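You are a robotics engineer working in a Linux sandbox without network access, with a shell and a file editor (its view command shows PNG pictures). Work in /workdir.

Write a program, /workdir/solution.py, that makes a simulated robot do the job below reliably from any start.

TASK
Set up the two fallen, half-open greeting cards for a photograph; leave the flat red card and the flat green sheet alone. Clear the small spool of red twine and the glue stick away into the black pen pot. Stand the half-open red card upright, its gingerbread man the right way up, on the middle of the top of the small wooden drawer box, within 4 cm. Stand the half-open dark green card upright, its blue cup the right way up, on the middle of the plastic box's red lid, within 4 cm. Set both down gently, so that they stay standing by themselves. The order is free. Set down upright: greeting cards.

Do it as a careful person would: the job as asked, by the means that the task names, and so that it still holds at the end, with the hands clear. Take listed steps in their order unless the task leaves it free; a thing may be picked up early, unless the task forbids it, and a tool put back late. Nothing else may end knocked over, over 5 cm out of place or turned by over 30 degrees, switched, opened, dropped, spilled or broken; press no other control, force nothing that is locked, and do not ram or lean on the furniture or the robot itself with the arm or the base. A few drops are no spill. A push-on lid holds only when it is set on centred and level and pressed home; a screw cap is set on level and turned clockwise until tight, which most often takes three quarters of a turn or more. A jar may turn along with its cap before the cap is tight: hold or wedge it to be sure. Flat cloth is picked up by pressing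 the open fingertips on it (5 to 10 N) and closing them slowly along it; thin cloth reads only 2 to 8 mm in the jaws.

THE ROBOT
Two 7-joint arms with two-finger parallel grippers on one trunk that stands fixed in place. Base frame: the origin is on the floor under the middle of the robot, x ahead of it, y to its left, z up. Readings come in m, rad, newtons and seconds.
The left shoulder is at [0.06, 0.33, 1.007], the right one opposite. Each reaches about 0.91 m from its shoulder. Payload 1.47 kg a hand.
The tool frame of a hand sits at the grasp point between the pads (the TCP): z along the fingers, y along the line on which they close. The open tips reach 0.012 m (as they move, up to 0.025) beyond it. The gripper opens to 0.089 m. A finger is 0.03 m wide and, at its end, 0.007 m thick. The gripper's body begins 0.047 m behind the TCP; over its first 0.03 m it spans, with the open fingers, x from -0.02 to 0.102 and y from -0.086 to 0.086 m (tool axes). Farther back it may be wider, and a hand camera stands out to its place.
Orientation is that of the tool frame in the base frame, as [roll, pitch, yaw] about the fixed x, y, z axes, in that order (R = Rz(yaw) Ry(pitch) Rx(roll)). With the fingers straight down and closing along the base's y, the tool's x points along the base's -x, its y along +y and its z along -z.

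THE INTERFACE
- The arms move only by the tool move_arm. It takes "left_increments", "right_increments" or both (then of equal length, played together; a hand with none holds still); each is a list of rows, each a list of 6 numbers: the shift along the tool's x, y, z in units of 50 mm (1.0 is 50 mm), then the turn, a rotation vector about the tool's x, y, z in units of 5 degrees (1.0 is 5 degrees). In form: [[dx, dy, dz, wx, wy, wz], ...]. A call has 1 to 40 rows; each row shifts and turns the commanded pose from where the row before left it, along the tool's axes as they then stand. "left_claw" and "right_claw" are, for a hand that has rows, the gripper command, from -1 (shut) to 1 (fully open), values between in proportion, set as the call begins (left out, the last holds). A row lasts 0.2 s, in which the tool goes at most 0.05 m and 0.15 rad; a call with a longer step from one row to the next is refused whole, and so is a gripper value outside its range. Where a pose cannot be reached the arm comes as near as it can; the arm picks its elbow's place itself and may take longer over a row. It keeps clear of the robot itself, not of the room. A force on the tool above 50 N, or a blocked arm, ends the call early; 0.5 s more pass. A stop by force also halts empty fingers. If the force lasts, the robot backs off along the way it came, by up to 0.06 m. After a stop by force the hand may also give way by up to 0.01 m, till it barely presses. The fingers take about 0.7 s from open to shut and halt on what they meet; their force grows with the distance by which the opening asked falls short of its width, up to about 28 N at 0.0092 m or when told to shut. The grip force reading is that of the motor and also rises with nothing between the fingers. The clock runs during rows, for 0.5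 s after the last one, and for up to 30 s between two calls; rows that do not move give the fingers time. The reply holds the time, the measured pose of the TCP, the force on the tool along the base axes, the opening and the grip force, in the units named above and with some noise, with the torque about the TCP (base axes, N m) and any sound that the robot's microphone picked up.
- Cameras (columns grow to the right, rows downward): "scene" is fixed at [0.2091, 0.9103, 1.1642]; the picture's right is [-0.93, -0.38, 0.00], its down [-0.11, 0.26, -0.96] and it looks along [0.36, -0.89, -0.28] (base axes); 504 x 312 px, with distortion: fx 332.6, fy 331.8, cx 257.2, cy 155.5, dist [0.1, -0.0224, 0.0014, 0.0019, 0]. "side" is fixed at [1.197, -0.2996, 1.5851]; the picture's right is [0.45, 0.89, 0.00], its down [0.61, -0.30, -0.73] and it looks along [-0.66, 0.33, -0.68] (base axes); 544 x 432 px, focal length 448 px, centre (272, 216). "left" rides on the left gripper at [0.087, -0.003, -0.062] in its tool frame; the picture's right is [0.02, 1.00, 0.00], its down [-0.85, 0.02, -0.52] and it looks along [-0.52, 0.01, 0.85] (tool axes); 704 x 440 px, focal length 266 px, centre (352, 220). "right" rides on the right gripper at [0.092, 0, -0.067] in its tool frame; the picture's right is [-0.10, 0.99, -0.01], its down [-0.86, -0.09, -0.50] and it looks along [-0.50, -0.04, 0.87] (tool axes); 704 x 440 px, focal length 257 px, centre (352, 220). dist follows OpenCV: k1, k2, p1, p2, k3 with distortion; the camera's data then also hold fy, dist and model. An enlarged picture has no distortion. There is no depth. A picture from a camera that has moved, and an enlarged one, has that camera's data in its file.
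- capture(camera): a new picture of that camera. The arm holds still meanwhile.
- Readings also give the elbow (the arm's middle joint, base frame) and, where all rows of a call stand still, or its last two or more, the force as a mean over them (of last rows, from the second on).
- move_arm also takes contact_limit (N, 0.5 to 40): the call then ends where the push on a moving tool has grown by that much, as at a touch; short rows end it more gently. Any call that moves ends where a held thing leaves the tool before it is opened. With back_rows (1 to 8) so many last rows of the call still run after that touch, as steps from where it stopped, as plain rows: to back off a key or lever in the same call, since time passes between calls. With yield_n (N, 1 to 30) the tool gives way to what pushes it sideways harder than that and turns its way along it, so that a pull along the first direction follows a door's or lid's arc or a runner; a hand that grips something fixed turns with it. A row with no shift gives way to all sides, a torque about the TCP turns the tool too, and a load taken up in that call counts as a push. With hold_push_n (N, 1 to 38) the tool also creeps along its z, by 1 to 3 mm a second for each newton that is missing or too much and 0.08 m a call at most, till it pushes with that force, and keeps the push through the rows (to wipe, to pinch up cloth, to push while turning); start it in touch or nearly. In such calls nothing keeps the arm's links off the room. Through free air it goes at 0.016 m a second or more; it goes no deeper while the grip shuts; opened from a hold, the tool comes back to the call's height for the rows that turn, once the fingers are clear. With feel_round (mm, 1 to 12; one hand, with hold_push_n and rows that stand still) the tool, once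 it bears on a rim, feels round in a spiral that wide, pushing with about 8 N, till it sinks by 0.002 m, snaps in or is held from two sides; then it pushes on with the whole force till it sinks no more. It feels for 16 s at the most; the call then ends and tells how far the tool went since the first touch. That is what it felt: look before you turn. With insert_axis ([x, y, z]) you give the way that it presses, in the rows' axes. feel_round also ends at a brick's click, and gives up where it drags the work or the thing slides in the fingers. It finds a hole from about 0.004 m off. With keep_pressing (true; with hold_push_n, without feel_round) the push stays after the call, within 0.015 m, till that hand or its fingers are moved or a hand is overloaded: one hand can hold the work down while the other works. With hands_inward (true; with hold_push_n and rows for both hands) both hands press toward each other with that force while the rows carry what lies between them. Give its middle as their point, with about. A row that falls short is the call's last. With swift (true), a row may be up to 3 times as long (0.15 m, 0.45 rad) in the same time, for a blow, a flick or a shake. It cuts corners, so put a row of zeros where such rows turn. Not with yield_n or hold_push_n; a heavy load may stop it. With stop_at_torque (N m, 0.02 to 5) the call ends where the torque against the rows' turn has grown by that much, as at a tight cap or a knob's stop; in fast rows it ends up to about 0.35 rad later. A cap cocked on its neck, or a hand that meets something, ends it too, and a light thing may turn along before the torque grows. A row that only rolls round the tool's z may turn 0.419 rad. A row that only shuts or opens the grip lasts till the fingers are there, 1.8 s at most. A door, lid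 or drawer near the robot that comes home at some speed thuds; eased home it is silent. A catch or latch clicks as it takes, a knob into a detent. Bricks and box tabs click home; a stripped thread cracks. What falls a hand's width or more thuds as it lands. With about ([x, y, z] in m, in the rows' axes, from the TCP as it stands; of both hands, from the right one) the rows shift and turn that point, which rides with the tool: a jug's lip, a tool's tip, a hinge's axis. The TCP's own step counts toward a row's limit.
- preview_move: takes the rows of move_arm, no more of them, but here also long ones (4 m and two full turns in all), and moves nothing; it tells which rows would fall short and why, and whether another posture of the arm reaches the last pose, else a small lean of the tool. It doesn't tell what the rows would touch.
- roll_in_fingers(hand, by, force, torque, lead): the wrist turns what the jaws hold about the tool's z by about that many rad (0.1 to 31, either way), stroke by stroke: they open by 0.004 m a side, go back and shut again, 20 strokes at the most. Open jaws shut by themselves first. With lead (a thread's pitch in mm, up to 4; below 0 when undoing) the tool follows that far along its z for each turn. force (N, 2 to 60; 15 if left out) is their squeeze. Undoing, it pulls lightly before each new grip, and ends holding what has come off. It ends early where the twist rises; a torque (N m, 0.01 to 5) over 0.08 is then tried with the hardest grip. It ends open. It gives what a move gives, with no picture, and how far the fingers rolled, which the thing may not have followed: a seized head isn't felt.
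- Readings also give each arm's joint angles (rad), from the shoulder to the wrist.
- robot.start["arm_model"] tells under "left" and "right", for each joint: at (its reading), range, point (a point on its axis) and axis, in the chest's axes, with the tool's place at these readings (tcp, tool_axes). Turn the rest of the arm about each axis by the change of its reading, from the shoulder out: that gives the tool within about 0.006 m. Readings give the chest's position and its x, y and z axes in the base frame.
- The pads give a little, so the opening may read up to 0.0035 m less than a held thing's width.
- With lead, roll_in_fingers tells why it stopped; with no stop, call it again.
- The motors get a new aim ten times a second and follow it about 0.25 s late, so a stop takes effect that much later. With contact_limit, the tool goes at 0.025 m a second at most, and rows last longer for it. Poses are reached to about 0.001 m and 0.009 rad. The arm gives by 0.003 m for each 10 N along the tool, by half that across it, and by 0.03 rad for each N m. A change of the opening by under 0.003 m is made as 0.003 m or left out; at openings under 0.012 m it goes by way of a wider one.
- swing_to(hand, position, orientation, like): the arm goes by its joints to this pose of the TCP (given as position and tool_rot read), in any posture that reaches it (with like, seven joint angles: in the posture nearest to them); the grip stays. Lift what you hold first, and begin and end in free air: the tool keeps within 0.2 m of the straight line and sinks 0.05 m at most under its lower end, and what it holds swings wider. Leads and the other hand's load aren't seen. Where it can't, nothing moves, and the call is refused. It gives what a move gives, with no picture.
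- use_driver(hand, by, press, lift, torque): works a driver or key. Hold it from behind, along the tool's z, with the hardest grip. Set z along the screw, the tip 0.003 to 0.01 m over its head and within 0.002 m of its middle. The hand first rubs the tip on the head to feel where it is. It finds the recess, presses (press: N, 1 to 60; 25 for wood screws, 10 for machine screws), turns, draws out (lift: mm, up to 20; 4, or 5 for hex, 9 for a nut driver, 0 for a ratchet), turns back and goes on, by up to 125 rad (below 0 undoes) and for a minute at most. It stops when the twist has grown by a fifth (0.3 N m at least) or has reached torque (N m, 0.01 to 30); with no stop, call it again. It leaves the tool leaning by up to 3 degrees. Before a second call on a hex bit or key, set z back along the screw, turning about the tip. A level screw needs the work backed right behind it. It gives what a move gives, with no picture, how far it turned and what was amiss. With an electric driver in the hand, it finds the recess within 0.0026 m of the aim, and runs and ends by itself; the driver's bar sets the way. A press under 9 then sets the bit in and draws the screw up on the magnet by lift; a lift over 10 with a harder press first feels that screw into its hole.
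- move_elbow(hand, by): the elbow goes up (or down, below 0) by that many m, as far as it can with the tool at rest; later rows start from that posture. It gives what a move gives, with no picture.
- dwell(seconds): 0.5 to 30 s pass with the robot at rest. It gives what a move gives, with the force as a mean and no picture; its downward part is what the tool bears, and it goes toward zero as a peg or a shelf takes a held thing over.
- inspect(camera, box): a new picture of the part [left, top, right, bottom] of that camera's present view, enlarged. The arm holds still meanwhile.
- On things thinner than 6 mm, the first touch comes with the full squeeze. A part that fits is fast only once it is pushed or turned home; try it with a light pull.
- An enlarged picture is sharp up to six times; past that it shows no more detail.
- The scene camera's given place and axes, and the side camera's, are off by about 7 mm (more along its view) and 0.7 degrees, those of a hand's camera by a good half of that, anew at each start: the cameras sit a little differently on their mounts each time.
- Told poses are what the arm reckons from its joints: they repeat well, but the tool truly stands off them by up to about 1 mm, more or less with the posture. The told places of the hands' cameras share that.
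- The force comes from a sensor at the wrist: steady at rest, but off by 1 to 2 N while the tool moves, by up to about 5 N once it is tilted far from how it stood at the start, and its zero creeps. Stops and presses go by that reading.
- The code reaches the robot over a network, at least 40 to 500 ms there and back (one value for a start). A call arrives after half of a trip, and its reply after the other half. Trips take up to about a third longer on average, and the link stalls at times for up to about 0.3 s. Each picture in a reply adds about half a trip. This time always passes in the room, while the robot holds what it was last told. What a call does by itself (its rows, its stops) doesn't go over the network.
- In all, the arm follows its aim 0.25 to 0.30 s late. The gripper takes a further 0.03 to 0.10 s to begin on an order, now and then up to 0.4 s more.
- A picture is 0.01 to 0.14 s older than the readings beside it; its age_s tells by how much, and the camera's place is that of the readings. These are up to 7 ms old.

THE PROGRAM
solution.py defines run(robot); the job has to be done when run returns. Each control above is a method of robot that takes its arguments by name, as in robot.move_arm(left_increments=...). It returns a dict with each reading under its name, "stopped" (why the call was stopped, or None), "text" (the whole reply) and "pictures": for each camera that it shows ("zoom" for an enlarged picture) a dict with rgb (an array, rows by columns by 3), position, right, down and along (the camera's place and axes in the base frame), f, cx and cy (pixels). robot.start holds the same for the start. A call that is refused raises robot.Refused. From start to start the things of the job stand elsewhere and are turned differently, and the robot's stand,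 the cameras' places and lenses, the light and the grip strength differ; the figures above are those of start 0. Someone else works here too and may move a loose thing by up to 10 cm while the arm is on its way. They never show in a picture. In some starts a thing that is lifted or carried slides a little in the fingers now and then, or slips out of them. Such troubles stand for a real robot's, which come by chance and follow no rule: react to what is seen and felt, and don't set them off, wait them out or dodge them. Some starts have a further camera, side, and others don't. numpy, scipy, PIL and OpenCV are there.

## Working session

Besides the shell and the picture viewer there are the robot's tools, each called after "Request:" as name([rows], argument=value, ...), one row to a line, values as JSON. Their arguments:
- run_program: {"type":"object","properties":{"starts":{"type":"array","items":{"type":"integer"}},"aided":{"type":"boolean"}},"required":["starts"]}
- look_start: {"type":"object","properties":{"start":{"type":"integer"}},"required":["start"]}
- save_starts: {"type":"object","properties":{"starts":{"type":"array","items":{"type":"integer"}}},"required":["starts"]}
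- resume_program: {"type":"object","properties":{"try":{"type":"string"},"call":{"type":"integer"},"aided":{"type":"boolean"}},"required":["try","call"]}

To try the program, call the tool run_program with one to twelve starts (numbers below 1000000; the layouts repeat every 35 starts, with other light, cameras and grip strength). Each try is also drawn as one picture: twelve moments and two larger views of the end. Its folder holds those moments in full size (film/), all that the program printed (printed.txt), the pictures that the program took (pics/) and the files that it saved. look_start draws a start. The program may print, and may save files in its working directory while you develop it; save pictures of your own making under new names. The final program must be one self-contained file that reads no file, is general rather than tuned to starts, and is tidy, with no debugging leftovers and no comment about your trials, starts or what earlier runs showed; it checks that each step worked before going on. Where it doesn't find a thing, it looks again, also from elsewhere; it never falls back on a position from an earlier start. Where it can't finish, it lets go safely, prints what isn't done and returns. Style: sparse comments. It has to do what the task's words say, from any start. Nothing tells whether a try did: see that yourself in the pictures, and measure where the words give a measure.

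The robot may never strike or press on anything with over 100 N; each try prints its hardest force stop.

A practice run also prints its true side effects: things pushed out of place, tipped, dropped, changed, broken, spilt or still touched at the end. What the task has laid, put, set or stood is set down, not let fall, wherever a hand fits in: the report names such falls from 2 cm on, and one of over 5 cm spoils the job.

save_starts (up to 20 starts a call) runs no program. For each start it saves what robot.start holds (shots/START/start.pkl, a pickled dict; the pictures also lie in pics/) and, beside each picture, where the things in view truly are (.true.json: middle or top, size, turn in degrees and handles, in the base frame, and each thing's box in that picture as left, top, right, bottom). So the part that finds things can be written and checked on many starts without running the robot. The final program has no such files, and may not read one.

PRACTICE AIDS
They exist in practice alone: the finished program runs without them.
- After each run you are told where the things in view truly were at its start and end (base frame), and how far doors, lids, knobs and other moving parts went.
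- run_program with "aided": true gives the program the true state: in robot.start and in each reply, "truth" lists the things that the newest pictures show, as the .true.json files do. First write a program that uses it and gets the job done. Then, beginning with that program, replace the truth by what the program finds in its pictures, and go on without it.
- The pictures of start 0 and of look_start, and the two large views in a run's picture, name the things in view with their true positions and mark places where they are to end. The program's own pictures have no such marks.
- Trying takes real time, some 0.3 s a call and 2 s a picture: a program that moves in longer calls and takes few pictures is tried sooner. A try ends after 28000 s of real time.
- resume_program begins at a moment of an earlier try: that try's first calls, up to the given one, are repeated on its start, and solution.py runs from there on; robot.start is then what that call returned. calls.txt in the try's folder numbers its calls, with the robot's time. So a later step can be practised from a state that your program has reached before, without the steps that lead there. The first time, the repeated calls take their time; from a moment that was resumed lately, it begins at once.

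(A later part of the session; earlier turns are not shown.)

```bash
cd /workdir && ls -la . src devsrc && wc -l src/*.py && cat src/a_head.py src/b_arm.py src/c_view.py
```

```text
.:
total 276
drwxr-xr-x 11 agent agent  4096 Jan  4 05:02 .
drwxr-xr-x 22 root  root   4096 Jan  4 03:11 ..
-rw-r--r--  1 agent agent 71576 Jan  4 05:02 all.py
drwxr-xr-x  2 agent agent  4096 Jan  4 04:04 data
-rw-r--r--  1 agent agent  1773 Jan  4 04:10 dev.py
drwxr-xr-x  2 agent agent  4096 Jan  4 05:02 devsrc
drwxr-xr-x  2 agent agent  4096 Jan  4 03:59 exp
-rwxr-xr-x  1 agent agent   210 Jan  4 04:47 lg.sh
-rwxr-xr-x  1 agent agent    98 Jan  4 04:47 mk.sh
-rw-r--r--  1 agent agent   606 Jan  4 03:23 mont.py
drwxr-xr-x  2 agent agent  4096 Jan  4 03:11 pics
drwxr-xr-x 33 agent agent  4096 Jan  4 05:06 runs
drwxr-xr-x 37 agent agent  4096 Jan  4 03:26 shots
-rw-r--r--  1 agent agent 74851 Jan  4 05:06 solution.py
drwxr-xr-x  2 agent agent  4096 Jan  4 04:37 src
drwxr-xr-x  3 agent agent  4096 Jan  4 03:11 start0
-rw-r--r--  1 agent agent   919 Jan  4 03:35 t1.py
-rw-r--r--  1 agent agent  1820 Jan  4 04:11 t10.py
-rw-r--r--  1 agent agent  1641 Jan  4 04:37 t11.py
-rw-r--r--  1 agent agent  1160 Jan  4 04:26 t12.py
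-rw-r--r--  1 agent agent  1620 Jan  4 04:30 t13.py
-rw-r--r--  1 agent agent   881 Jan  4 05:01 t14.py
-rw-r--r--  1 agent agent   973 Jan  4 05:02 t15.py
-rw-r--r--  1 agent agent   730 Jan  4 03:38 t2.py
-rw-r--r--  1 agent agent   853 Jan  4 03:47 t3.py
-rw-r--r--  1 agent agent   619 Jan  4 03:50 t4.py
-rw-r--r--  1 agent agent   326 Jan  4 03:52 t5.py
-rw-r--r--  1 agent agent   863 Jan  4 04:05 t6.py
-rw-r--r--  1 agent agent   968 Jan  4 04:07 t7.py
-rw-r--r--  1 agent agent  1328 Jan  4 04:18 t8.py
-rw-r--r--  1 agent agent   876 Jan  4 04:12 t9.py
-rw-r--r--  1 agent agent  1041 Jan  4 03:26 tab.py
drwxr-xr-x  2 agent agent  4096 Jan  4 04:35 v
-rw-r--r--  1 agent agent   857 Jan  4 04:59 vw.py

devsrc:
total 16
drwxr-xr-x  2 agent agent 4096 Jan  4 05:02 .
drwxr-xr-x 11 agent agent 4096 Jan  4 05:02 ..
-rw-r--r--  1 agent agent 3999 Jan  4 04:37 log.py
-rw-r--r--  1 agent agent 3275 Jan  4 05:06 x1.py

src:
total 92
drwxr-xr-x  2 agent agent  4096 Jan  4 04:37 .
drwxr-xr-x 11 agent agent  4096 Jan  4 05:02 ..
-rw-r--r--  1 agent agent  2479 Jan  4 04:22 a_head.py
-rw-r--r--  1 agent agent  6656 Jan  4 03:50 b_arm.py
-rw-r--r--  1 agent agent  4189 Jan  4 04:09 c_view.py
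-rw-r--r--  1 agent agent  8360 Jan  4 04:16 d_shape.py
-rw-r--r--  1 agent agent 11643 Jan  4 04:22 e_find.py
-rw-r--r--  1 agent agent 11054 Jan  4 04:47 f_move.py
-rw-r--r--  1 agent agent 12122 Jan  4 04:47 g_plan.py
-rw-r--r--  1 agent agent  7274 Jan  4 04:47 h_track.py
-rw-r--r--  1 agent agent  7799 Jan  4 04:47 i_job.py
   82 src/a_head.py
  130 src/b_arm.py
   90 src/c_view.py
  167 src/d_shape.py
  203 src/e_find.py
  205 src/f_move.py
  224 src/g_plan.py
  136 src/h_track.py
  178 src/i_job.py
 1415 total
"""Clear the glue stick and the spool into the pen pot, then stand both greeting cards up."""
from collections import namedtuple
from functools import cached_property

import cv2
import numpy as np
from scipy.optimize import least_squares
from scipy.spatial.transform import Rotation

X, Y, Z = np.eye(3)
HANDS = ("left", "right")


class Trouble(Exception):
    """A step that did not work and may be tried again."""


# ---------------------------------------------------------------- geometry

def unit(v):
    v = np.asarray(v, float)
    return v / np.maximum(np.linalg.norm(v, axis=-1, keepdims=True), 1e-12)


def turn(vector):
    return Rotation.from_rotvec(vector).as_matrix()


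def turn_of(R):
    return Rotation.from_matrix(R).as_rotvec()


def axes(z, x):
    """The rotation with this z axis and an x axis as near as possible to x."""
    z = unit(z)
    x = unit(x - z * (z @ x))
    return np.column_stack([x, np.cross(z, x), z])


def pose(p=(0, 0, 0), R=np.eye(3)):
    T = np.eye(4)
    T[:3, :3], T[:3, 3] = R, p
    return T


def shifted(T, d):
    T = np.array(T)
    T[..., :3, 3] += d
    return T


def place(T, points):
    return points @ np.swapaxes(T[..., :3, :3], -1, -2) + T[..., None, :3, 3]


def heading(angle):
    return np.stack([np.cos(angle), np.sin(angle), np.zeros_like(angle)], -1)


def gap(A, B):
    return np.linalg.norm(A[:3, 3] - B[:3, 3]), np.linalg.norm(turn_of(A[:3, :3].T @ B[:3, :3]))


def glide(A, B, count, about=np.zeros(3)):
    """count poses from A (left out) to B, on which the tool point `about` goes straight."""
    A, B = np.broadcast_arrays(A, B)
    lead = A.shape[:-2]
    A, B = A.reshape(-1, 4, 4), B.reshape(-1, 4, 4)
    t = (np.arange(count) + 1.0)[:, None] / count
    w = turn_of(np.swapaxes(A[:, :3, :3], 1, 2) @ B[:, :3, :3])
    R = A[:, None, :3, :3] @ turn((w[:, None] * t).reshape(-1, 3)).reshape(len(A), count, 3, 3)
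    a, b = place(A, about[None]), place(B, about[None])
    out = np.tile(np.eye(4), (len(A), count, 1, 1))
    out[..., :3, :3], out[..., :3, 3] = R, a + (b - a) * t - R @ about
    return out.reshape(*lead, count, 4, 4)


def solid_distance(points, T, half, rounded):
    """From points to a box, or to a cylinder along its z; below 0 inside."""
    d = np.abs((points - T[:3, 3]) @ T[:3, :3])
    d = np.stack([np.hypot(d[..., 0], d[..., 1]), d[..., 2]], -1) - half[1:] if rounded else d - half
    return np.linalg.norm(np.maximum(d, 0), axis=-1) + np.minimum(d.max(-1), 0)
# ---------------------------------------------------------------- the arms

FULL_OPEN = 0.0888
STRAIGHT_ELBOW = 0.55
FINGERS = 32  # the first balls of the hand's shape


def linkage(width):
    return np.arcsin((width / 2 - 0.009) / 0.055)


def tip_reach(width):
    return 0.055 * np.cos(linkage(width)) - 0.0297


def hand_balls(width, camera):
    """The hand's shape in the tool frame, as rows of x, y, z, radius."""
    h, tip, knuckle = width / 2, tip_reach(width), linkage(width) + 0.46
    side = [(x, h + 0.0035, tip - z, 0.0035) for x in (-0.0115, 0, 0.0115) for z in (0.0035, 0.018, 0.034)]
    side += [(x, h + 0.008, tip - z, 0.004) for x in (-0.004, 0.004) for z in (0.009, 0.03)]
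    side += [(x, h + 0.011, tip - 0.046, 0.008) for x in (-0.007, 0.007)] + [(0, h + 0.026, tip - 0.061, 0.008)]
    back = [(0, 0.035 + 0.05 * np.sin(knuckle), 0.05 * np.cos(knuckle) - 0.091, 0.008),
            (0.014, 0.042, -0.058, 0.011), (-0.014, 0.042, -0.058, 0.011), (0, 0.026, -0.074, 0.027),
            (0, 0.018, -0.1, 0.034), (0, 0.008, -0.135, 0.04)]
    mirror = np.array([1, -1, 1, 1])
    body = [(0, 0, -0.175, 0.041), (0, 0, -0.22, 0.045), (0, 0, -0.25, 0.045), (-0.04, 0, -0.104, 0.03),
            (*(camera + (0.011, 0, -0.017)), 0.025), (0.068, 0, -0.112, 0.012)]
    return np.vstack([side, side * mirror, back, back * mirror, body])


class Arm:
    """Kinematics and shape of one arm; everything works on stacks of postures."""

    def __init__(self, hand, start):
        model, A = start["arm_model"][hand], np.array(start["chest axes"], float)
        chest = np.array(start["chest position"], float)
        self.at = np.array(model["at"], float)
        self.low, self.high = np.array(model["range"], float).T
        self.low[3] = STRAIGHT_ELBOW
        self.point, self.axis = np.array(model["point"]) @ A + chest, unit(np.array(model["axis"]) @ A)
        self.tool = pose(np.array(model["tcp"]) @ A + chest, turn(turn_of((np.array(model["tool_axes"]) @ A).T)))
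        self.cross = np.array([np.cross(np.eye(3), a) for a in self.axis])
        self.shoulder = self.point[0]
        self.mount = np.linalg.inv(tool_pose(start, hand)) @ camera_pose(start["pictures"][hand])

    def forward(self, q):
        d = q - self.at
        sin, cos = np.sin(d)[..., None, None], 1 - np.cos(d)[..., None, None]
        R, t = np.broadcast_to(np.eye(3), (*d.shape[:-1], 3, 3)), 0
        points, spins = np.empty((2, *d.shape, 3))
        for j, K in enumerate(self.cross):
            points[..., j, :], spins[..., j, :] = R @ self.point[j] + t, R @ self.axis[j]
            R = R @ (np.eye(3) + sin[..., j, :, :] * K + cos[..., j, :, :] * (K @ K))
            t = points[..., j, :] - R @ self.point[j]
        T = np.zeros((*d.shape[:-1], 4, 4))
        T[..., :3, :3], T[..., :3, 3], T[..., 3, 3] = R, t, 1
        return T @ self.tool, points, spins

    def solve(self, goal, q, rounds):
        """Least joint motion toward the goal, as the robot's own control does it."""
        for k in range(rounds + 1):
            T, points, spins = self.forward(q)
            error = np.hstack([goal[..., :3, 3] - T[:, :3, 3],
                               0.3 * turn_of(goal[..., :3, :3] @ T[:, :3, :3].transpose(0, 2, 1))])
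            if k < rounds:
                J = np.concatenate([np.cross(spins, T[:, None, :3, 3] - points), 0.3 * spins], 2)
                dq = (J @ np.linalg.solve(J.transpose(0, 2, 1) @ J + 1e-4 * np.eye(6), error[..., None]))[..., 0]
                q = np.clip(q + dq / np.maximum(1, np.abs(dq).max(1) / 0.4)[:, None], self.low, self.high)
        return q, np.linalg.norm(error, axis=1)

    def strain(self, q):
        room = np.minimum(q - self.low, self.high - q)
        room[..., 3] *= 2
        return (np.maximum(0, 0.6 - room) ** 2).sum(-1) * 6 + 0.3 * q[..., 2] ** 2 + np.minimum(q[..., 1] + 0.5, 0) ** 2

    def postures(self, goals, keep=4):
        """A few different good postures for each goal: the goals' numbers and the postures."""
        seeds = np.array([(-a, 0.2, a, 1.6, b, 1.3, c) for a in (-0.7, 0, 0.7) for b in (-1.3, 0, 1.3)
                          for c in (-2, 0, 2)])
        out = goals[:, :3, 3] - 0.2 * goals[:, :3, 2] - self.shoulder
        q = np.tile(seeds, (len(goals), 1, 1))
        q[..., 0] += (self.axis[0, 2] * np.arctan2(out[:, 1], out[:, 0]))[:, None]
        q, error = self.solve(np.repeat(goals, len(seeds), 0), q.reshape(-1, 7), 22)
        inside = np.minimum(q - self.low, self.high - q).min(1) > 0.03
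        cost = np.where((error < 1e-3) & inside, self.strain(q), np.inf).reshape(len(goals), -1)
        index, found = [], []
        for i, (qs, costs) in enumerate(zip(q.reshape(len(goals), -1, 7), cost)):
            taken = []
            for k in np.argsort(costs):
                if costs[k] < 4 and len(taken) < keep and all(np.abs(qs[k] - t).max() > 0.45 for t in taken):
                    taken.append(qs[k])
            index += [i] * len(taken)
            found += taken
        return np.array(index, int), np.array(found).reshape(-1, 7)

    def follow(self, q, paths):
        """The postures along each tool path, and the worst strain (infinite where it can't be followed)."""
        track, cost = np.zeros((*paths.shape[:2], 7)), np.zeros(len(q))
        q = np.array(q, float)
        for k in range(paths.shape[1]):
            live = np.isfinite(cost)
            if not live.any():
                break
            new, error = self.solve(paths[live, k], q[live], 3)
            bad = (error > 0.002) | (np.minimum(new - self.low, self.high - new).min(1) < 0.02)
            cost[live] = np.where(bad, np.inf, np.maximum(cost[live], self.strain(new)))
            q[live] = new
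            track[:, k] = q
        return track, cost

    def balls(self, q, width):
        """Centres and radii: the hand first, then the forearm, then the upper arm."""
        T, points, _ = self.forward(q)
        hand = hand_balls(width, self.mount[:3, 3])
        shoulder, elbow, wrist = (points[..., j, None, :] for j in (0, 3, 4))
        t = np.linspace(0, 1, 5)[:, None]
        centres = np.concatenate([place(T, hand[:, :3]), wrist + (elbow - wrist) * t,
                                  elbow + (shoulder - elbow) * t[1:]], -2)
        return centres, np.r_[hand[:, 3], 0.055, 0.06, 0.065, 0.07, 0.075, [0.07] * 4]


def tool_pose(state, hand):
    return pose(state[hand + "_position"], Rotation.from_euler("xyz", state[hand + "_tool_rot"]).as_matrix())


def camera_pose(picture):
    R = np.column_stack([picture["right"], picture["down"], picture["along"]])
    return pose(picture["position"], turn(turn_of(R)))




# ---------------------------------------------------------------- pictures

def ramp(x, low, high):
    return np.clip((x - low) / (high - low), 0, 1)


def blur(image, sigma):
    return cv2.GaussianBlur(image, (0, 0), sigma)


class View:
    """One picture of a hand's camera, with the hand's own fingers masked out."""

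    def __init__(self, picture, hand, tool, width):
        self.hand, self.rgb, self.f = hand, np.asarray(picture["rgb"], np.uint8), picture["f"]
        self.middle = np.array([picture["cx"], picture["cy"]]) - 0.5
        self.T = self.told = camera_pose(picture)
        self.free = np.ones(self.rgb.shape[:2], np.uint8)
        balls = hand_balls(width, np.zeros(3))
        pad, link, root = np.arange(13), np.r_[13, 14, 15, 32, 33, 34], np.r_[15, 32, 35]
        other = lambda part: part + np.where(part < FINGERS, 16, 6)
        corners = np.array([(x, y, z) for x in (-1, 1) for y in (-1, 1) for z in (-1, 1)])
        palm = corners * (0.03, 0.055, 0.02) + (0, 0, -0.065)
        for part in (pad, link, root, other(pad), other(link), other(root)):
            self.cover(self.free, place(tool, (balls[part, None, :3] + corners * (balls[part, None, 3:] + 0.002))
                                        .reshape(-1, 3)), 0)
        self.cover(self.free, place(tool, palm), 0)

    @cached_property
    def smooth(self):
        return blur(self.rgb, 0.7)

    @cached_property
    def colours(self):
        r, g, b = np.log(self.smooth.astype(np.float32) + 6).transpose(2, 0, 1)
        light, plain = np.exp((r + g + b) / 3), ramp(np.abs(r - g), 0.35, 0.2)
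        maps = dict(red=ramp(r - g, 0.38, 0.6), green=ramp(g - r, 0.1, 0.3), dark=ramp(light, 80, 55) * plain,
                    grey=ramp(np.abs(r - b), 0.3, 0.12) * ramp(light, 45, 65) * plain,
                    wood=ramp(r - b, 0.15, 0.3) * ramp(r - g, 0.5, 0.35) * ramp(r - g, -0.1, 0))
        return {name: np.uint8(255 * m) for name, m in maps.items()}

    @property
    def eye(self):
        return self.T[:3, 3]

    def project(self, points):
        c = (points - self.eye) @ self.T[:3, :3]
        return np.clip(c[..., :2] * (self.f / np.maximum(c[..., 2:], 1e-4)) + self.middle, -2e4, 2e4)

    def rays(self, pixels):
        return unit(np.concatenate([(pixels - self.middle) / self.f, np.ones_like(pixels[..., :1])], -1))

    def cover(self, mask, points, value):
        cv2.fillConvexPoly(mask, cv2.convexHull(np.round(self.project(points)).astype(np.int32)), value)

    def sample(self, image, points):
        pixels = self.project(points).astype(np.float32)
        flat = np.resize(pixels, (pixels.size // 2 // 256 + 1, 256, 2))
        values = cv2.remap(image, flat, None, cv2.INTER_LINEAR)
        return values.reshape(-1, *image.shape[2:])[:pixels.size // 2].reshape(*points.shape[:-1], *image.shape[2:])

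    def flat(self, image, grid, z):
        """The image as it would lie on the level plane at height z; rows go along x, columns along y."""
        corner, step, shape = grid
        plane = np.column_stack([step * Y, step * X, np.r_[corner, z] - self.eye])
        H = np.array([[self.f, 0, self.middle[0]], [0, self.f, self.middle[1]], [0, 0, 1]]) @ self.T[:3, :3].T @ plane
        out = cv2.warpPerspective(image, H, shape[::-1], flags=cv2.INTER_LINEAR | cv2.WARP_INVERSE_MAP)
        out[np.add.outer(H[2, 1] * np.arange(shape[0]), H[2, 0] * np.arange(shape[1])) + H[2, 2] < 0.01] = 0
        return out


def grid_over(low, high, step):
    return np.array(low, float), step, tuple(int(n) for n in np.ceil(np.subtract(high, low) / step))


def desk_height(views, area):
    """The height at which the pictures, laid flat, agree best."""
    grid = grid_over(*area, 0.008)
    layers = []
    for view in views:
        grey = np.log(view.rgb.mean(2, dtype=np.float32) + 8)
        layers.append(np.tanh(10 * (blur(grey, 2) - blur(grey, 6))) * view.free)
    heights = np.arange(0.6, 0.92, 0.005)
    agreement = []
    for z in heights:
        flats = np.array([view.flat(layer, grid, z) for view, layer in zip(views, layers)])
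        agreement.append((flats.sum(0) ** 2).sum() / (flats ** 2).sum())
    return heights[np.argmax(agreement)]
```

```bash
cd /workdir && cat src/d_shape.py src/e_find.py
```

```text
# ---------------------------------------------------------------- the things' shapes

LEAF, CARD_HEIGHT, HALF_OPEN = 0.105, 0.148, np.radians(16)
SPOOL_RADIUS, SPOOL_HEIGHT, STICK_RADIUS, STICK_HEIGHT = 0.016, 0.032, 0.0123, 0.097
POT_RADIUS, POT_BORE, POT_HEIGHT, POT_FLOOR = 0.0404, 0.037, 0.098, 0.004
LID_TOP, LID_FLOOR, BOX_TOP = 0.068, 0.064, 0.128


def edges(points, along, first, second, crease):
    """Rows of edge samples: point, direction, the two faces' normals, and whether it shows between them."""
    points = np.asarray(points, float)
    parts = [np.broadcast_to(v, points.shape) for v in (points, along, first, second)]
    return np.column_stack([*parts, np.full(len(points), crease)])


def line(a, b, first, second, crease, step=0.008):
    count = max(2, round(np.linalg.norm(b - a) / step))
    return edges(a + (b - a) * (np.arange(count)[:, None] + 0.5) / count, unit(b - a), first, second, crease)


def ring(core, radius, z):
    """Points and outward normals round a rectangle of half sides `core`, grown by `radius`."""
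    points, normals = [], []
    corners = np.array([(1, 1, 0), (-1, 1, 0), (-1, -1, 0), (1, -1, 0)]) * (*core, 0)
    for k, corner in enumerate(corners):
        arc = heading((k + (np.arange(6) + 0.5) / 6) * np.pi / 2)[:6 * (radius > 0)]
        side = corners[(k + 1) % 4] - corner
        count = round(np.linalg.norm(side) / 0.01)
        points += [corner] * len(arc) + [corner + side * (j + 0.5) / count for j in range(count)]
        normals += [*arc] + [heading((k + 1) * np.pi / 2)] * count
    return np.array(points) + radius * np.array(normals) + z * Z, np.array(normals)


def loft(core, profile):
    """The level edges of a convex body with this profile of (radius, height, crease), from the bottom up."""
    steps = np.diff(np.array(profile)[:, :2], axis=0)
    faces = [(0, -1), *unit(steps[:, ::-1] * (1, -1)), (0, 1)]
    out = []
    for (radius, z, crease), below, above in zip(profile, faces, faces[1:]):
        p, n = ring(core, radius, z)
        out.append(edges(p, np.cross(Z, n), below[0] * n + below[1] * Z, above[0] * n + above[1] * Z, crease))
    return np.vstack(out)


def barrel(radius, low, high):
    """The upright outline of a cylinder."""
    angles = np.arange(24) * np.pi / 12
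    return np.vstack([line(radius * heading(a) + low * Z, radius * heading(a) + high * Z,
                           heading(a - np.pi / 24), heading(a + np.pi / 24), 0, 0.004) for a in angles])


def band(inner, outer, low, high):
    inside = loft((0, 0), [(inner, low, 0), (inner, high, 0)])
    inside[:, [6, 7, 9, 10]] *= -1
    return np.vstack([inside, loft((0, 0), [(outer, low, 0), (outer, high, 0)])])


def patch(origin, a, b, counts):
    return np.array([origin + a * (i + 0.5) / counts[0] + b * (j + 0.5) / counts[1]
                     for i in range(counts[0]) for j in range(counts[1])])


def circle(radius, z):
    return ring((0, 0), radius, z)[0][::2]


def coat(colour, points, weight=1.0, facing=(0, 0, 0)):
    """Points that show a colour (a weight below 0: that don't), seen from where they face or from anywhere."""
    return colour, points, weight, np.broadcast_to(facing, points.shape)


class Shape:
    """rests: how it can lie still; turns: its symmetry about z (0: round); tint: its colour against others."""

    def __init__(self, outline, hull, skin, rests=(np.eye(3),), turns=1, tint=None):
        self.outline, self.hull, self.skin, self.rests, self.turns, self.tint = outline, hull, skin, rests, turns, tint
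        low, high = hull.min(0), hull.max(0)
        self.centre, self.half = (low + high) / 2, (high - low) / 2
        self.solids, self.body = [(pose(self.centre), self.half, turns == 0)], hull


def leaf(side):
    """Direction from the fold and outward normal of the front (-1) or back (1) leaf. The card's z is its up."""
    along = heading(side * HALF_OPEN)
    return along, side * np.cross(Z, along)


def card_shape(colour, tint):
    top, outline, skin, solids = CARD_HEIGHT * Z, [], [], []
    for side in (-1, 1):
        along, normal = leaf(side)
        end = LEAF * along
        outline += [line(0 * Z, end, normal, -Z, 1), line(top, top + end, normal, Z, 1), line(end, end + top, normal, X, 1)]
        skin.append(patch(0 * Z, end, top, (5, 6)))
        solids.append((pose((end + top) / 2, axes(Z, along)), np.array([LEAF, 0.001, CARD_HEIGHT]) / 2, False))
    outline.append(line(0 * Z, top, leaf(-1)[1], leaf(1)[1], 0))
    hull = np.array([p + z for p in (0 * Z, LEAF * leaf(-1)[0], LEAF * leaf(1)[0]) for z in (0 * Z, top)])
    lying = np.array([leaf(-1)[0], -Z, -leaf(-1)[1]])
    shape = Shape(np.vstack(outline), hull, [coat(colour, np.vstack(skin))], (lying, np.eye(3), turn(np.pi / 2 * Y)), 1, tint)
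    shape.solids, shape.body = solids, np.vstack([hull, shape.outline[::3, :3], *skin])
    return shape


def round_shape(radius, height, outline, skin, **more):
    shape = Shape(np.vstack(outline), np.vstack([ring((0, 0), radius, z)[0] for z in (0, height)]), skin, turns=0, **more)
    shape.body = np.vstack([circle(radius, z) for z in np.linspace(0, height, round(height / 0.016) + 1)])
    return shape


def make_shapes():
    redder, greener, darker = np.array([0.7, -0.7, 0]), np.array([-0.7, 0.7, 0]), np.full(3, -0.58)
    either = np.eye(3), turn(np.pi / 2 * Y)
    core = 0.055, 0.019
    lid = Shape(loft(core, [(0.0296, 0.051, 0), (0.0296, 0.065, 0), (0.028, 0.0675, 0)]),
                np.vstack([ring(core, 0.03, z)[0] for z in (0, LID_TOP)]),
                [coat("red", patch(np.array([-0.075, -0.04, LID_FLOOR]), 0.15 * X, 0.08 * Y, (7, 4)))], turns=2, tint=redder)
    a, b = core = 0.1417, 0.0672
    corners = [np.array([x, y, 0]) for x in (-a, a) for y in (-b, b)]
    box = Shape(np.vstack([loft(core, [(0, 0, 0), (0, BOX_TOP, 1)])]
                          + [line(c, c + BOX_TOP * Z, np.sign(c) * X, np.sign(c) * Y, 0) for c in corners]),
                np.array([c + z * Z for c in corners for z in (0, BOX_TOP)]),
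                [coat("wood", patch(corners[0] + BOX_TOP * Z, 2 * a * X, 2 * b * Y, (8, 4)))], turns=2)
    box.solids.append((pose(0.055 * Z), np.array([0.105, b + 0.022, 0.045]), False))  # the knobs
    pot = round_shape(POT_RADIUS, POT_HEIGHT, [band(POT_BORE, POT_RADIUS, 0.0915, POT_HEIGHT),
                                               loft((0, 0), [(0.0398, 0, 0), (0.0398, 0.009, 0)])],
                      [coat("dark", circle(0.03, POT_FLOOR)), coat("dark", circle(0.055, POT_FLOOR), -0.5)], tint=darker)
    r, h = SPOOL_RADIUS, SPOOL_HEIGHT
    twine = np.vstack([circle(0.013, z) for z in (0.009, 0.016)])
    ends = np.vstack([circle(0.008, z)[::2] for z in (0, h)])
    spool = round_shape(r, h, [loft((0, 0), [(r, 0, 1), (r, h, 1)]), barrel(0.014, 0.006, 0.016)],
                        [coat("red", twine, 1.5, unit(twine * (1, 1, 0))), coat("wood", ends, 0.8, unit((ends - h / 2) * Z)),
                         coat("red", circle(0.03, h / 2), -1)], rests=either)
    r, h = STICK_RADIUS, STICK_HEIGHT
    stick = round_shape(r, h, [loft((0, 0), [(r, 0, 0), (r, 0.059, 1), (r, 0.0943, 0), (0.011, 0.0963, 0)]),
                               barrel(r, 0.015, 0.09)],
                        [coat("grey", np.vstack([circle(0.004, z) for z in (0.05, 0.07, 0.088)])),
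                         coat("grey", np.vstack([circle(0.028, z) for z in (0.07, 0.088)]), -0.7)], rests=either)
    return {"lid": lid, "green card": card_shape("green", greener), "red card": card_shape("red", redder),
            "drawer box": box, "pen pot": pot, "glue stick": stick, "spool": spool}


SHAPES = make_shapes()


class Thing:
    def __init__(self, name, T):
        self.name, self.shape, self.T, self.score = name, SHAPES[name], np.array(T), 0.0

    @property
    def hull(self):
        return place(self.T, self.shape.hull)

    @property
    def centre(self):
        return place(self.T, self.shape.centre[None])[0]

    def nudge(self, step):
        R, centre = turn(step[3:]), self.centre
        self.T = pose(centre + step[:3] - R @ centre, R) @ self.T

    def step_to(self, other):
        return np.r_[other.centre - self.centre, turn_of(other.T[:3, :3] @ self.T[:3, :3].T)]

    def distance(self, points):
        return np.min([solid_distance(points, self.T @ T, half, rounded) for T, half, rounded in self.shape.solids], 0)


# ---------------------------------------------------------------- finding things

def open_pixels(view, thing, others):
    """Where the picture is neither hand nor another thing that hides this one or has its colour."""
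    mask = view.free.copy()
    for other in others:
        nearer = thing.T.any() and np.linalg.norm(other.centre - view.eye) < np.linalg.norm(thing.centre - view.eye)
        if other.name != "pen pot" and (nearer or other.shape.skin[0][0] == thing.shape.skin[0][0]):
            view.cover(mask, other.hull, 0)
    return mask


def scan(thing, view, mask, reach):
    """Edge strength across the thing's expected outline: points, outward directions, offsets and strengths."""
    rows = thing.shape.outline
    eye = (view.eye - thing.T[:3, 3]) @ thing.T[:3, :3]
    sight = unit(eye - rows[:, :3])
    first, second = (sight * rows[:, 6:9]).sum(1), (sight * rows[:, 9:12]).sum(1)
    rim, out = first * second < 0, np.cross(rows[:, 3:6], sight)
    shown = (rim | (np.minimum(first, second) > 0.1) & (rows[:, 12] > 0)) & (np.linalg.norm(out, axis=1) > 0.25)
    rows, rim, out = rows[shown], rim[shown], unit(out[shown])
    out *= np.sign((out * (rows[:, 6:9] + rows[:, 9:12])).sum(1))[:, None]
    points, out = place(thing.T, rows[:, :3]), out @ thing.T[:3, :3].T
    pixel = np.abs((points - view.eye) @ view.T[:3, 2]) / view.f
    offsets = np.maximum(reach / 7, 0.7 * pixel)[:, None] * np.arange(-8, 9)
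    probes = points[:, None] + offsets[..., None] * out[:, None]
    seen = view.sample(mask, probes[:, 4:13:4]).all(1)
    if not seen.any():
        return None
    inside = view.sample(view.free, probes[seen]) > 0
    rgb = view.sample(view.smooth, probes[seen]).astype(np.float32)
    drop = (rgb[:, :-2] - rgb[:, 2:]) / (rgb.mean(1, keepdims=True) + 15)
    strength = np.linalg.norm(drop, axis=2)
    if thing.shape.tint is not None:
        strength = np.where(rim[seen, None], np.maximum(drop @ thing.shape.tint, 0), 0.5 * strength)
    return points[seen], out[seen], offsets[seen, 1:-1], strength * inside[:, :-2] * inside[:, 2:], pixel[seen]


def measure(thing, view, mask, reach):
    """How far the pictured edges lie from the expected ones: points, directions, misses and weights."""
    scanned = scan(thing, view, mask, reach)
    if scanned is None:
        return np.zeros((0, 3)), np.zeros((0, 3)), np.zeros(0), np.zeros(0)
    points, out, offsets, strength, pixel = scanned
    before, middle, after = strength[:, :-2], strength[:, 1:-1], strength[:, 2:]
    clear = np.where((middle >= before) & (middle >= after), middle / (middle + 0.1), 0)
    clear = clear * np.exp(-0.5 * (offsets[:, 1:-1] / np.maximum(0.7 * reach, 1.5 * pixel[:, None])) ** 2)
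    i, k = np.arange(len(points)), clear.argmax(1)
    a, b, c = before[i, k], middle[i, k], after[i, k]
    miss = offsets[i, k + 1] + (offsets[:, 1] - offsets[:, 0]) * np.clip((a - c) / (2 * (a - 2 * b + c) - 1e-6), -0.5, 0.5)
    return points, out, miss, clear[i, k] ** 2 / (0.001 ** 2 + pixel ** 2)


def resting(thing, floor):
    """The step (shift and turn) that would bring the thing to rest on a level floor."""
    ups = [thing.T[:3, :3] @ (rest[2] * flip) for rest in thing.shape.rests for flip in ((1, 1, 1), (1, -1, -1))]
    if thing.shape.turns == 0:
        axis = thing.T[:3, 2]
        ups = [axis, -axis] + [unit(Z - axis * axis[2] + 1e-9)] * (len(thing.shape.rests) > 1)
    return np.r_[0, 0, floor - thing.hull[:, 2].min(), np.cross(max(ups, key=lambda v: v[2]), Z)]


WIDE, NARROW = (0.016, 0.011, 0.007, 0.004, 0.003), (0.007, 0.005, 0.003, 0.002)


def fit(thing, views, others, play, floor=None, frame=np.eye(3), reaches=WIDE):
    """A copy of the thing with its outline drawn onto the pictured edges.

    play: how far it may well shift and turn, in the axes of `frame`, from where it is or from rest on `floor`.
    """
    new, masks = Thing(thing.name, thing.T), [open_pixels(view, thing, others) for view in views]
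    both = np.kron(np.eye(2), frame)
    prior = both @ np.diag(np.array(play) ** -2.0) @ both.T
    for reach in reaches:
        points, out, miss, weight = map(np.concatenate, zip(*(measure(new, v, m, reach) for v, m in zip(views, masks))))
        J, step = np.hstack([out, np.cross(points - new.centre, out)]), np.zeros(6)
        aim = new.step_to(thing) if floor is None else resting(new, floor)
        for _ in range(4):
            w = 0.1 * weight / (1 + ((miss - J @ step) / (0.25 * reach)) ** 2)
            step = np.linalg.solve((J.T * w) @ J + prior, (J.T * w) @ miss + prior @ aim)
        new.nudge(step)
    new.score = rate(new, views, masks)
    return new


def rate(thing, views, masks):
    """0 to 1: how well outline and colours agree with the pictures."""
    support, count, tones = 0.0, 8.0, np.zeros((len(thing.shape.skin), 2))
    for view, mask in zip(views, masks):
        scanned = scan(thing, view, mask, 0.005)
        if scanned is not None:
            strength = scanned[3]
            on, around = strength[:, 6:9].max(1), np.median(strength, axis=1)
            support += np.maximum(0, (on - around) / (on + around + 0.04)).sum()
            count += len(on)
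        for k, (colour, points, _, facing) in enumerate(thing.shape.skin):
            points = place(thing.T, points)
            towards = (unit(view.eye - points) * (facing @ thing.T[:3, :3].T)).sum(1)
            seen = view.sample(mask, points) * np.where(facing.any(1), towards > 0.35, 1.0)
            tones[k] += seen @ view.sample(view.colours[colour], points) / 255, seen.sum()
    shares = (tones[:, 0] + 0.4) / (tones[:, 1] + 1)
    thing.parts = support / count, shares
    tone = [ramp(s, 0.1, 0.6) if coat[2] > 0 else 1 + 0.5 * coat[2] * s for s, coat in zip(shares, thing.shape.skin)]
    return support / count * np.prod(tone)


class Layers:
    """Colours and edges of several pictures, laid flat at any height and averaged."""

    STEP = 0.005

    def __init__(self, views, masks, area):
        self.views, self.masks, self.cache = views, masks, {}
        self.grid = grid_over(*area, self.STEP)

    def get(self, kind, z):
        key = kind, round(z / 0.003)
        if key not in self.cache:
            total, count = 0, 0.7
            for view, mask in zip(self.views, self.masks):
                seen = cv2.erode(view.flat(mask, self.grid, z), np.ones((3, 3))).astype(np.float32)
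                if seen.any():
                    layer = self.edges(view, z) if kind == "edge" else view.flat(view.colours[kind], self.grid, z) / 255
                    total, count = total + layer * seen, count + seen
            self.cache[key] = np.broadcast_to(total / count, self.grid[2])
        return self.cache[key]

    def edges(self, view, z):
        """Complex: the size tells how clear an edge is, the angle is twice that of its normal."""
        corner, step, (rows, columns) = self.grid
        flat = np.log(view.flat(view.smooth, (corner - step / 4, step / 2, (2 * rows, 2 * columns)), z) + np.float32(15))
        gx, gy = cv2.Sobel(flat, -1, 0, 1, scale=0.25), cv2.Sobel(flat, -1, 1, 0, scale=0.25)
        ones = np.ones((1, 3))
        twice = np.dstack([cv2.transform(gx * gx - gy * gy, ones), cv2.transform(2 * gx * gy, ones)])
        twice /= cv2.transform(gx * gx + gy * gy, ones)[..., None] + 0.01
        return blur(cv2.resize(twice, (columns, rows), interpolation=cv2.INTER_AREA), 0.7) @ np.array([1, 1j], np.complex64)


def guesses(name, views, others, area, floor, rests, count):
    """The best places and turns of a thing at rest, by trying them all."""
    shape, margin = SHAPES[name], 34
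    masks = [open_pixels(view, Thing(name, np.zeros((4, 4))), others) for view in views]
    layers = Layers(views, masks, (np.subtract(area[0], margin * Layers.STEP), np.add(area[1], margin * Layers.STEP)))
    rows, columns = np.array(layers.grid[2]) - 2 * margin
    found = []
    for rest in (shape.rests[k] for k in rests if k < len(shape.rests)):
        T = pose(-rest @ shape.centre, rest)
        T[2, 3] += floor - place(T, shape.hull)[:, 2].min()
        probes = []
        for colour, points, weight, _ in shape.skin:
            probes += [(layers.get(colour, round(p[2] / 0.006) * 0.006), p, 0, weight / len(points)) for p in place(T, points)]
        points, along = place(T, shape.outline[:, :3]), shape.outline[:, 3:6] @ rest.T
        level = np.abs(along[:, 2]) < 0.01
        level &= points[:, 2] > points[level, 2].max() - 0.003
        probes += [(layers.get("edge", points[level, 2].mean()), p, np.arctan2(t[1], t[0]), -1.5 / level.sum())
                   for p, t in zip(points[level], along[level])]
        best, best_yaw = np.full((rows, columns), -9, np.float32), np.zeros((rows, columns))
        span = 2 * np.pi / max(1, shape.turns) if shape.turns or rest[2, 2] < 0.5 else 0.01
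        for yaw in np.arange(0, span, min(0.3, 0.008 / shape.half.max())):
            score, R = np.zeros((rows, columns), np.float32), turn(yaw * Z)[:2, :2] / Layers.STEP
            for layer, p, angle, weight in probes:
                i, j = np.round(R @ p[:2]).astype(int) + margin
                part = layer[i:i + rows, j:j + columns]
                score += weight * ((part * np.exp(-2j * (angle + yaw))).real if np.iscomplexobj(part) else part)
            best_yaw[score > best] = yaw
            best = np.maximum(best, score)
        for i, j in zip(*np.nonzero((best >= cv2.dilate(best, np.ones((5, 5)))) & (best > 0.1))):
            found.append((best[i, j], (*(area[0] + Layers.STEP * np.array([i, j])), 0), best_yaw[i, j], T))
    found.sort(key=lambda item: -item[0])
    return [Thing(name, pose(p, turn(yaw * Z)) @ T) for _, p, yaw, T in found[:count]]


def calibrate(things, views, offsets, reaches=(0.014, 0.01, 0.007, 0.005, 0.004, 0.003, 0.003)):
    """Fit the things and the small offset of each hand's camera on its bracket together."""
    size = 6 * (len(things) + len(HANDS))
    for reach in reaches:
        blocks, prior, aim = [], np.zeros((size // 6, 6)), np.zeros((size // 6, 6))
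        for k, thing in enumerate(things):
            aim[k, 3:] = resting(thing, 0)[3:]
            prior[k] = [0.03 ** -2] * 3 + [(0.1 if "card" in thing.name else 0.002) ** -2] * 2 + [0.3 ** -2]
            others = [other for other in things if other is not thing]
            for view in views:
                points, out, miss, weight = measure(thing, view, open_pixels(view, thing, others), reach)
                J, R = np.zeros((len(points), size // 6, 6)), view.T[:3, :3]
                J[:, k] = np.hstack([out, np.cross(points - thing.centre, out)])
                J[:, len(things) + HANDS.index(view.hand)] = -np.hstack([out @ R, np.cross(points - view.eye, out) @ R])
                blocks.append((J.reshape(-1, size), miss, weight / (3 + 1e-6 * weight.sum() / 2)))
        for k, hand in enumerate(HANDS, len(things)):
            prior[k], aim[k] = np.repeat([0.004, 0.007], 3) ** -2, -np.r_[offsets[hand][:3, 3], turn_of(offsets[hand][:3, :3])]
        J, miss, weight = map(np.concatenate, zip(*blocks))
        step = np.zeros(size)
        for _ in range(4):
            w = weight / (1 + ((miss - J @ step) / (0.25 * reach)) ** 2)
            step = np.linalg.solve((J.T * w) @ J + np.diag(prior.ravel()), (J.T * w) @ miss + (prior * aim).ravel())
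        steps = step.reshape(-1, 6)
        for thing, part in zip(things, steps):
            thing.nudge(part)
        for hand, part in zip(HANDS, steps[len(things):]):
            offsets[hand] = offsets[hand] @ pose(part[:3], turn(part[3:]))
        for view in views:
            view.T = view.told @ offsets[view.hand]
```

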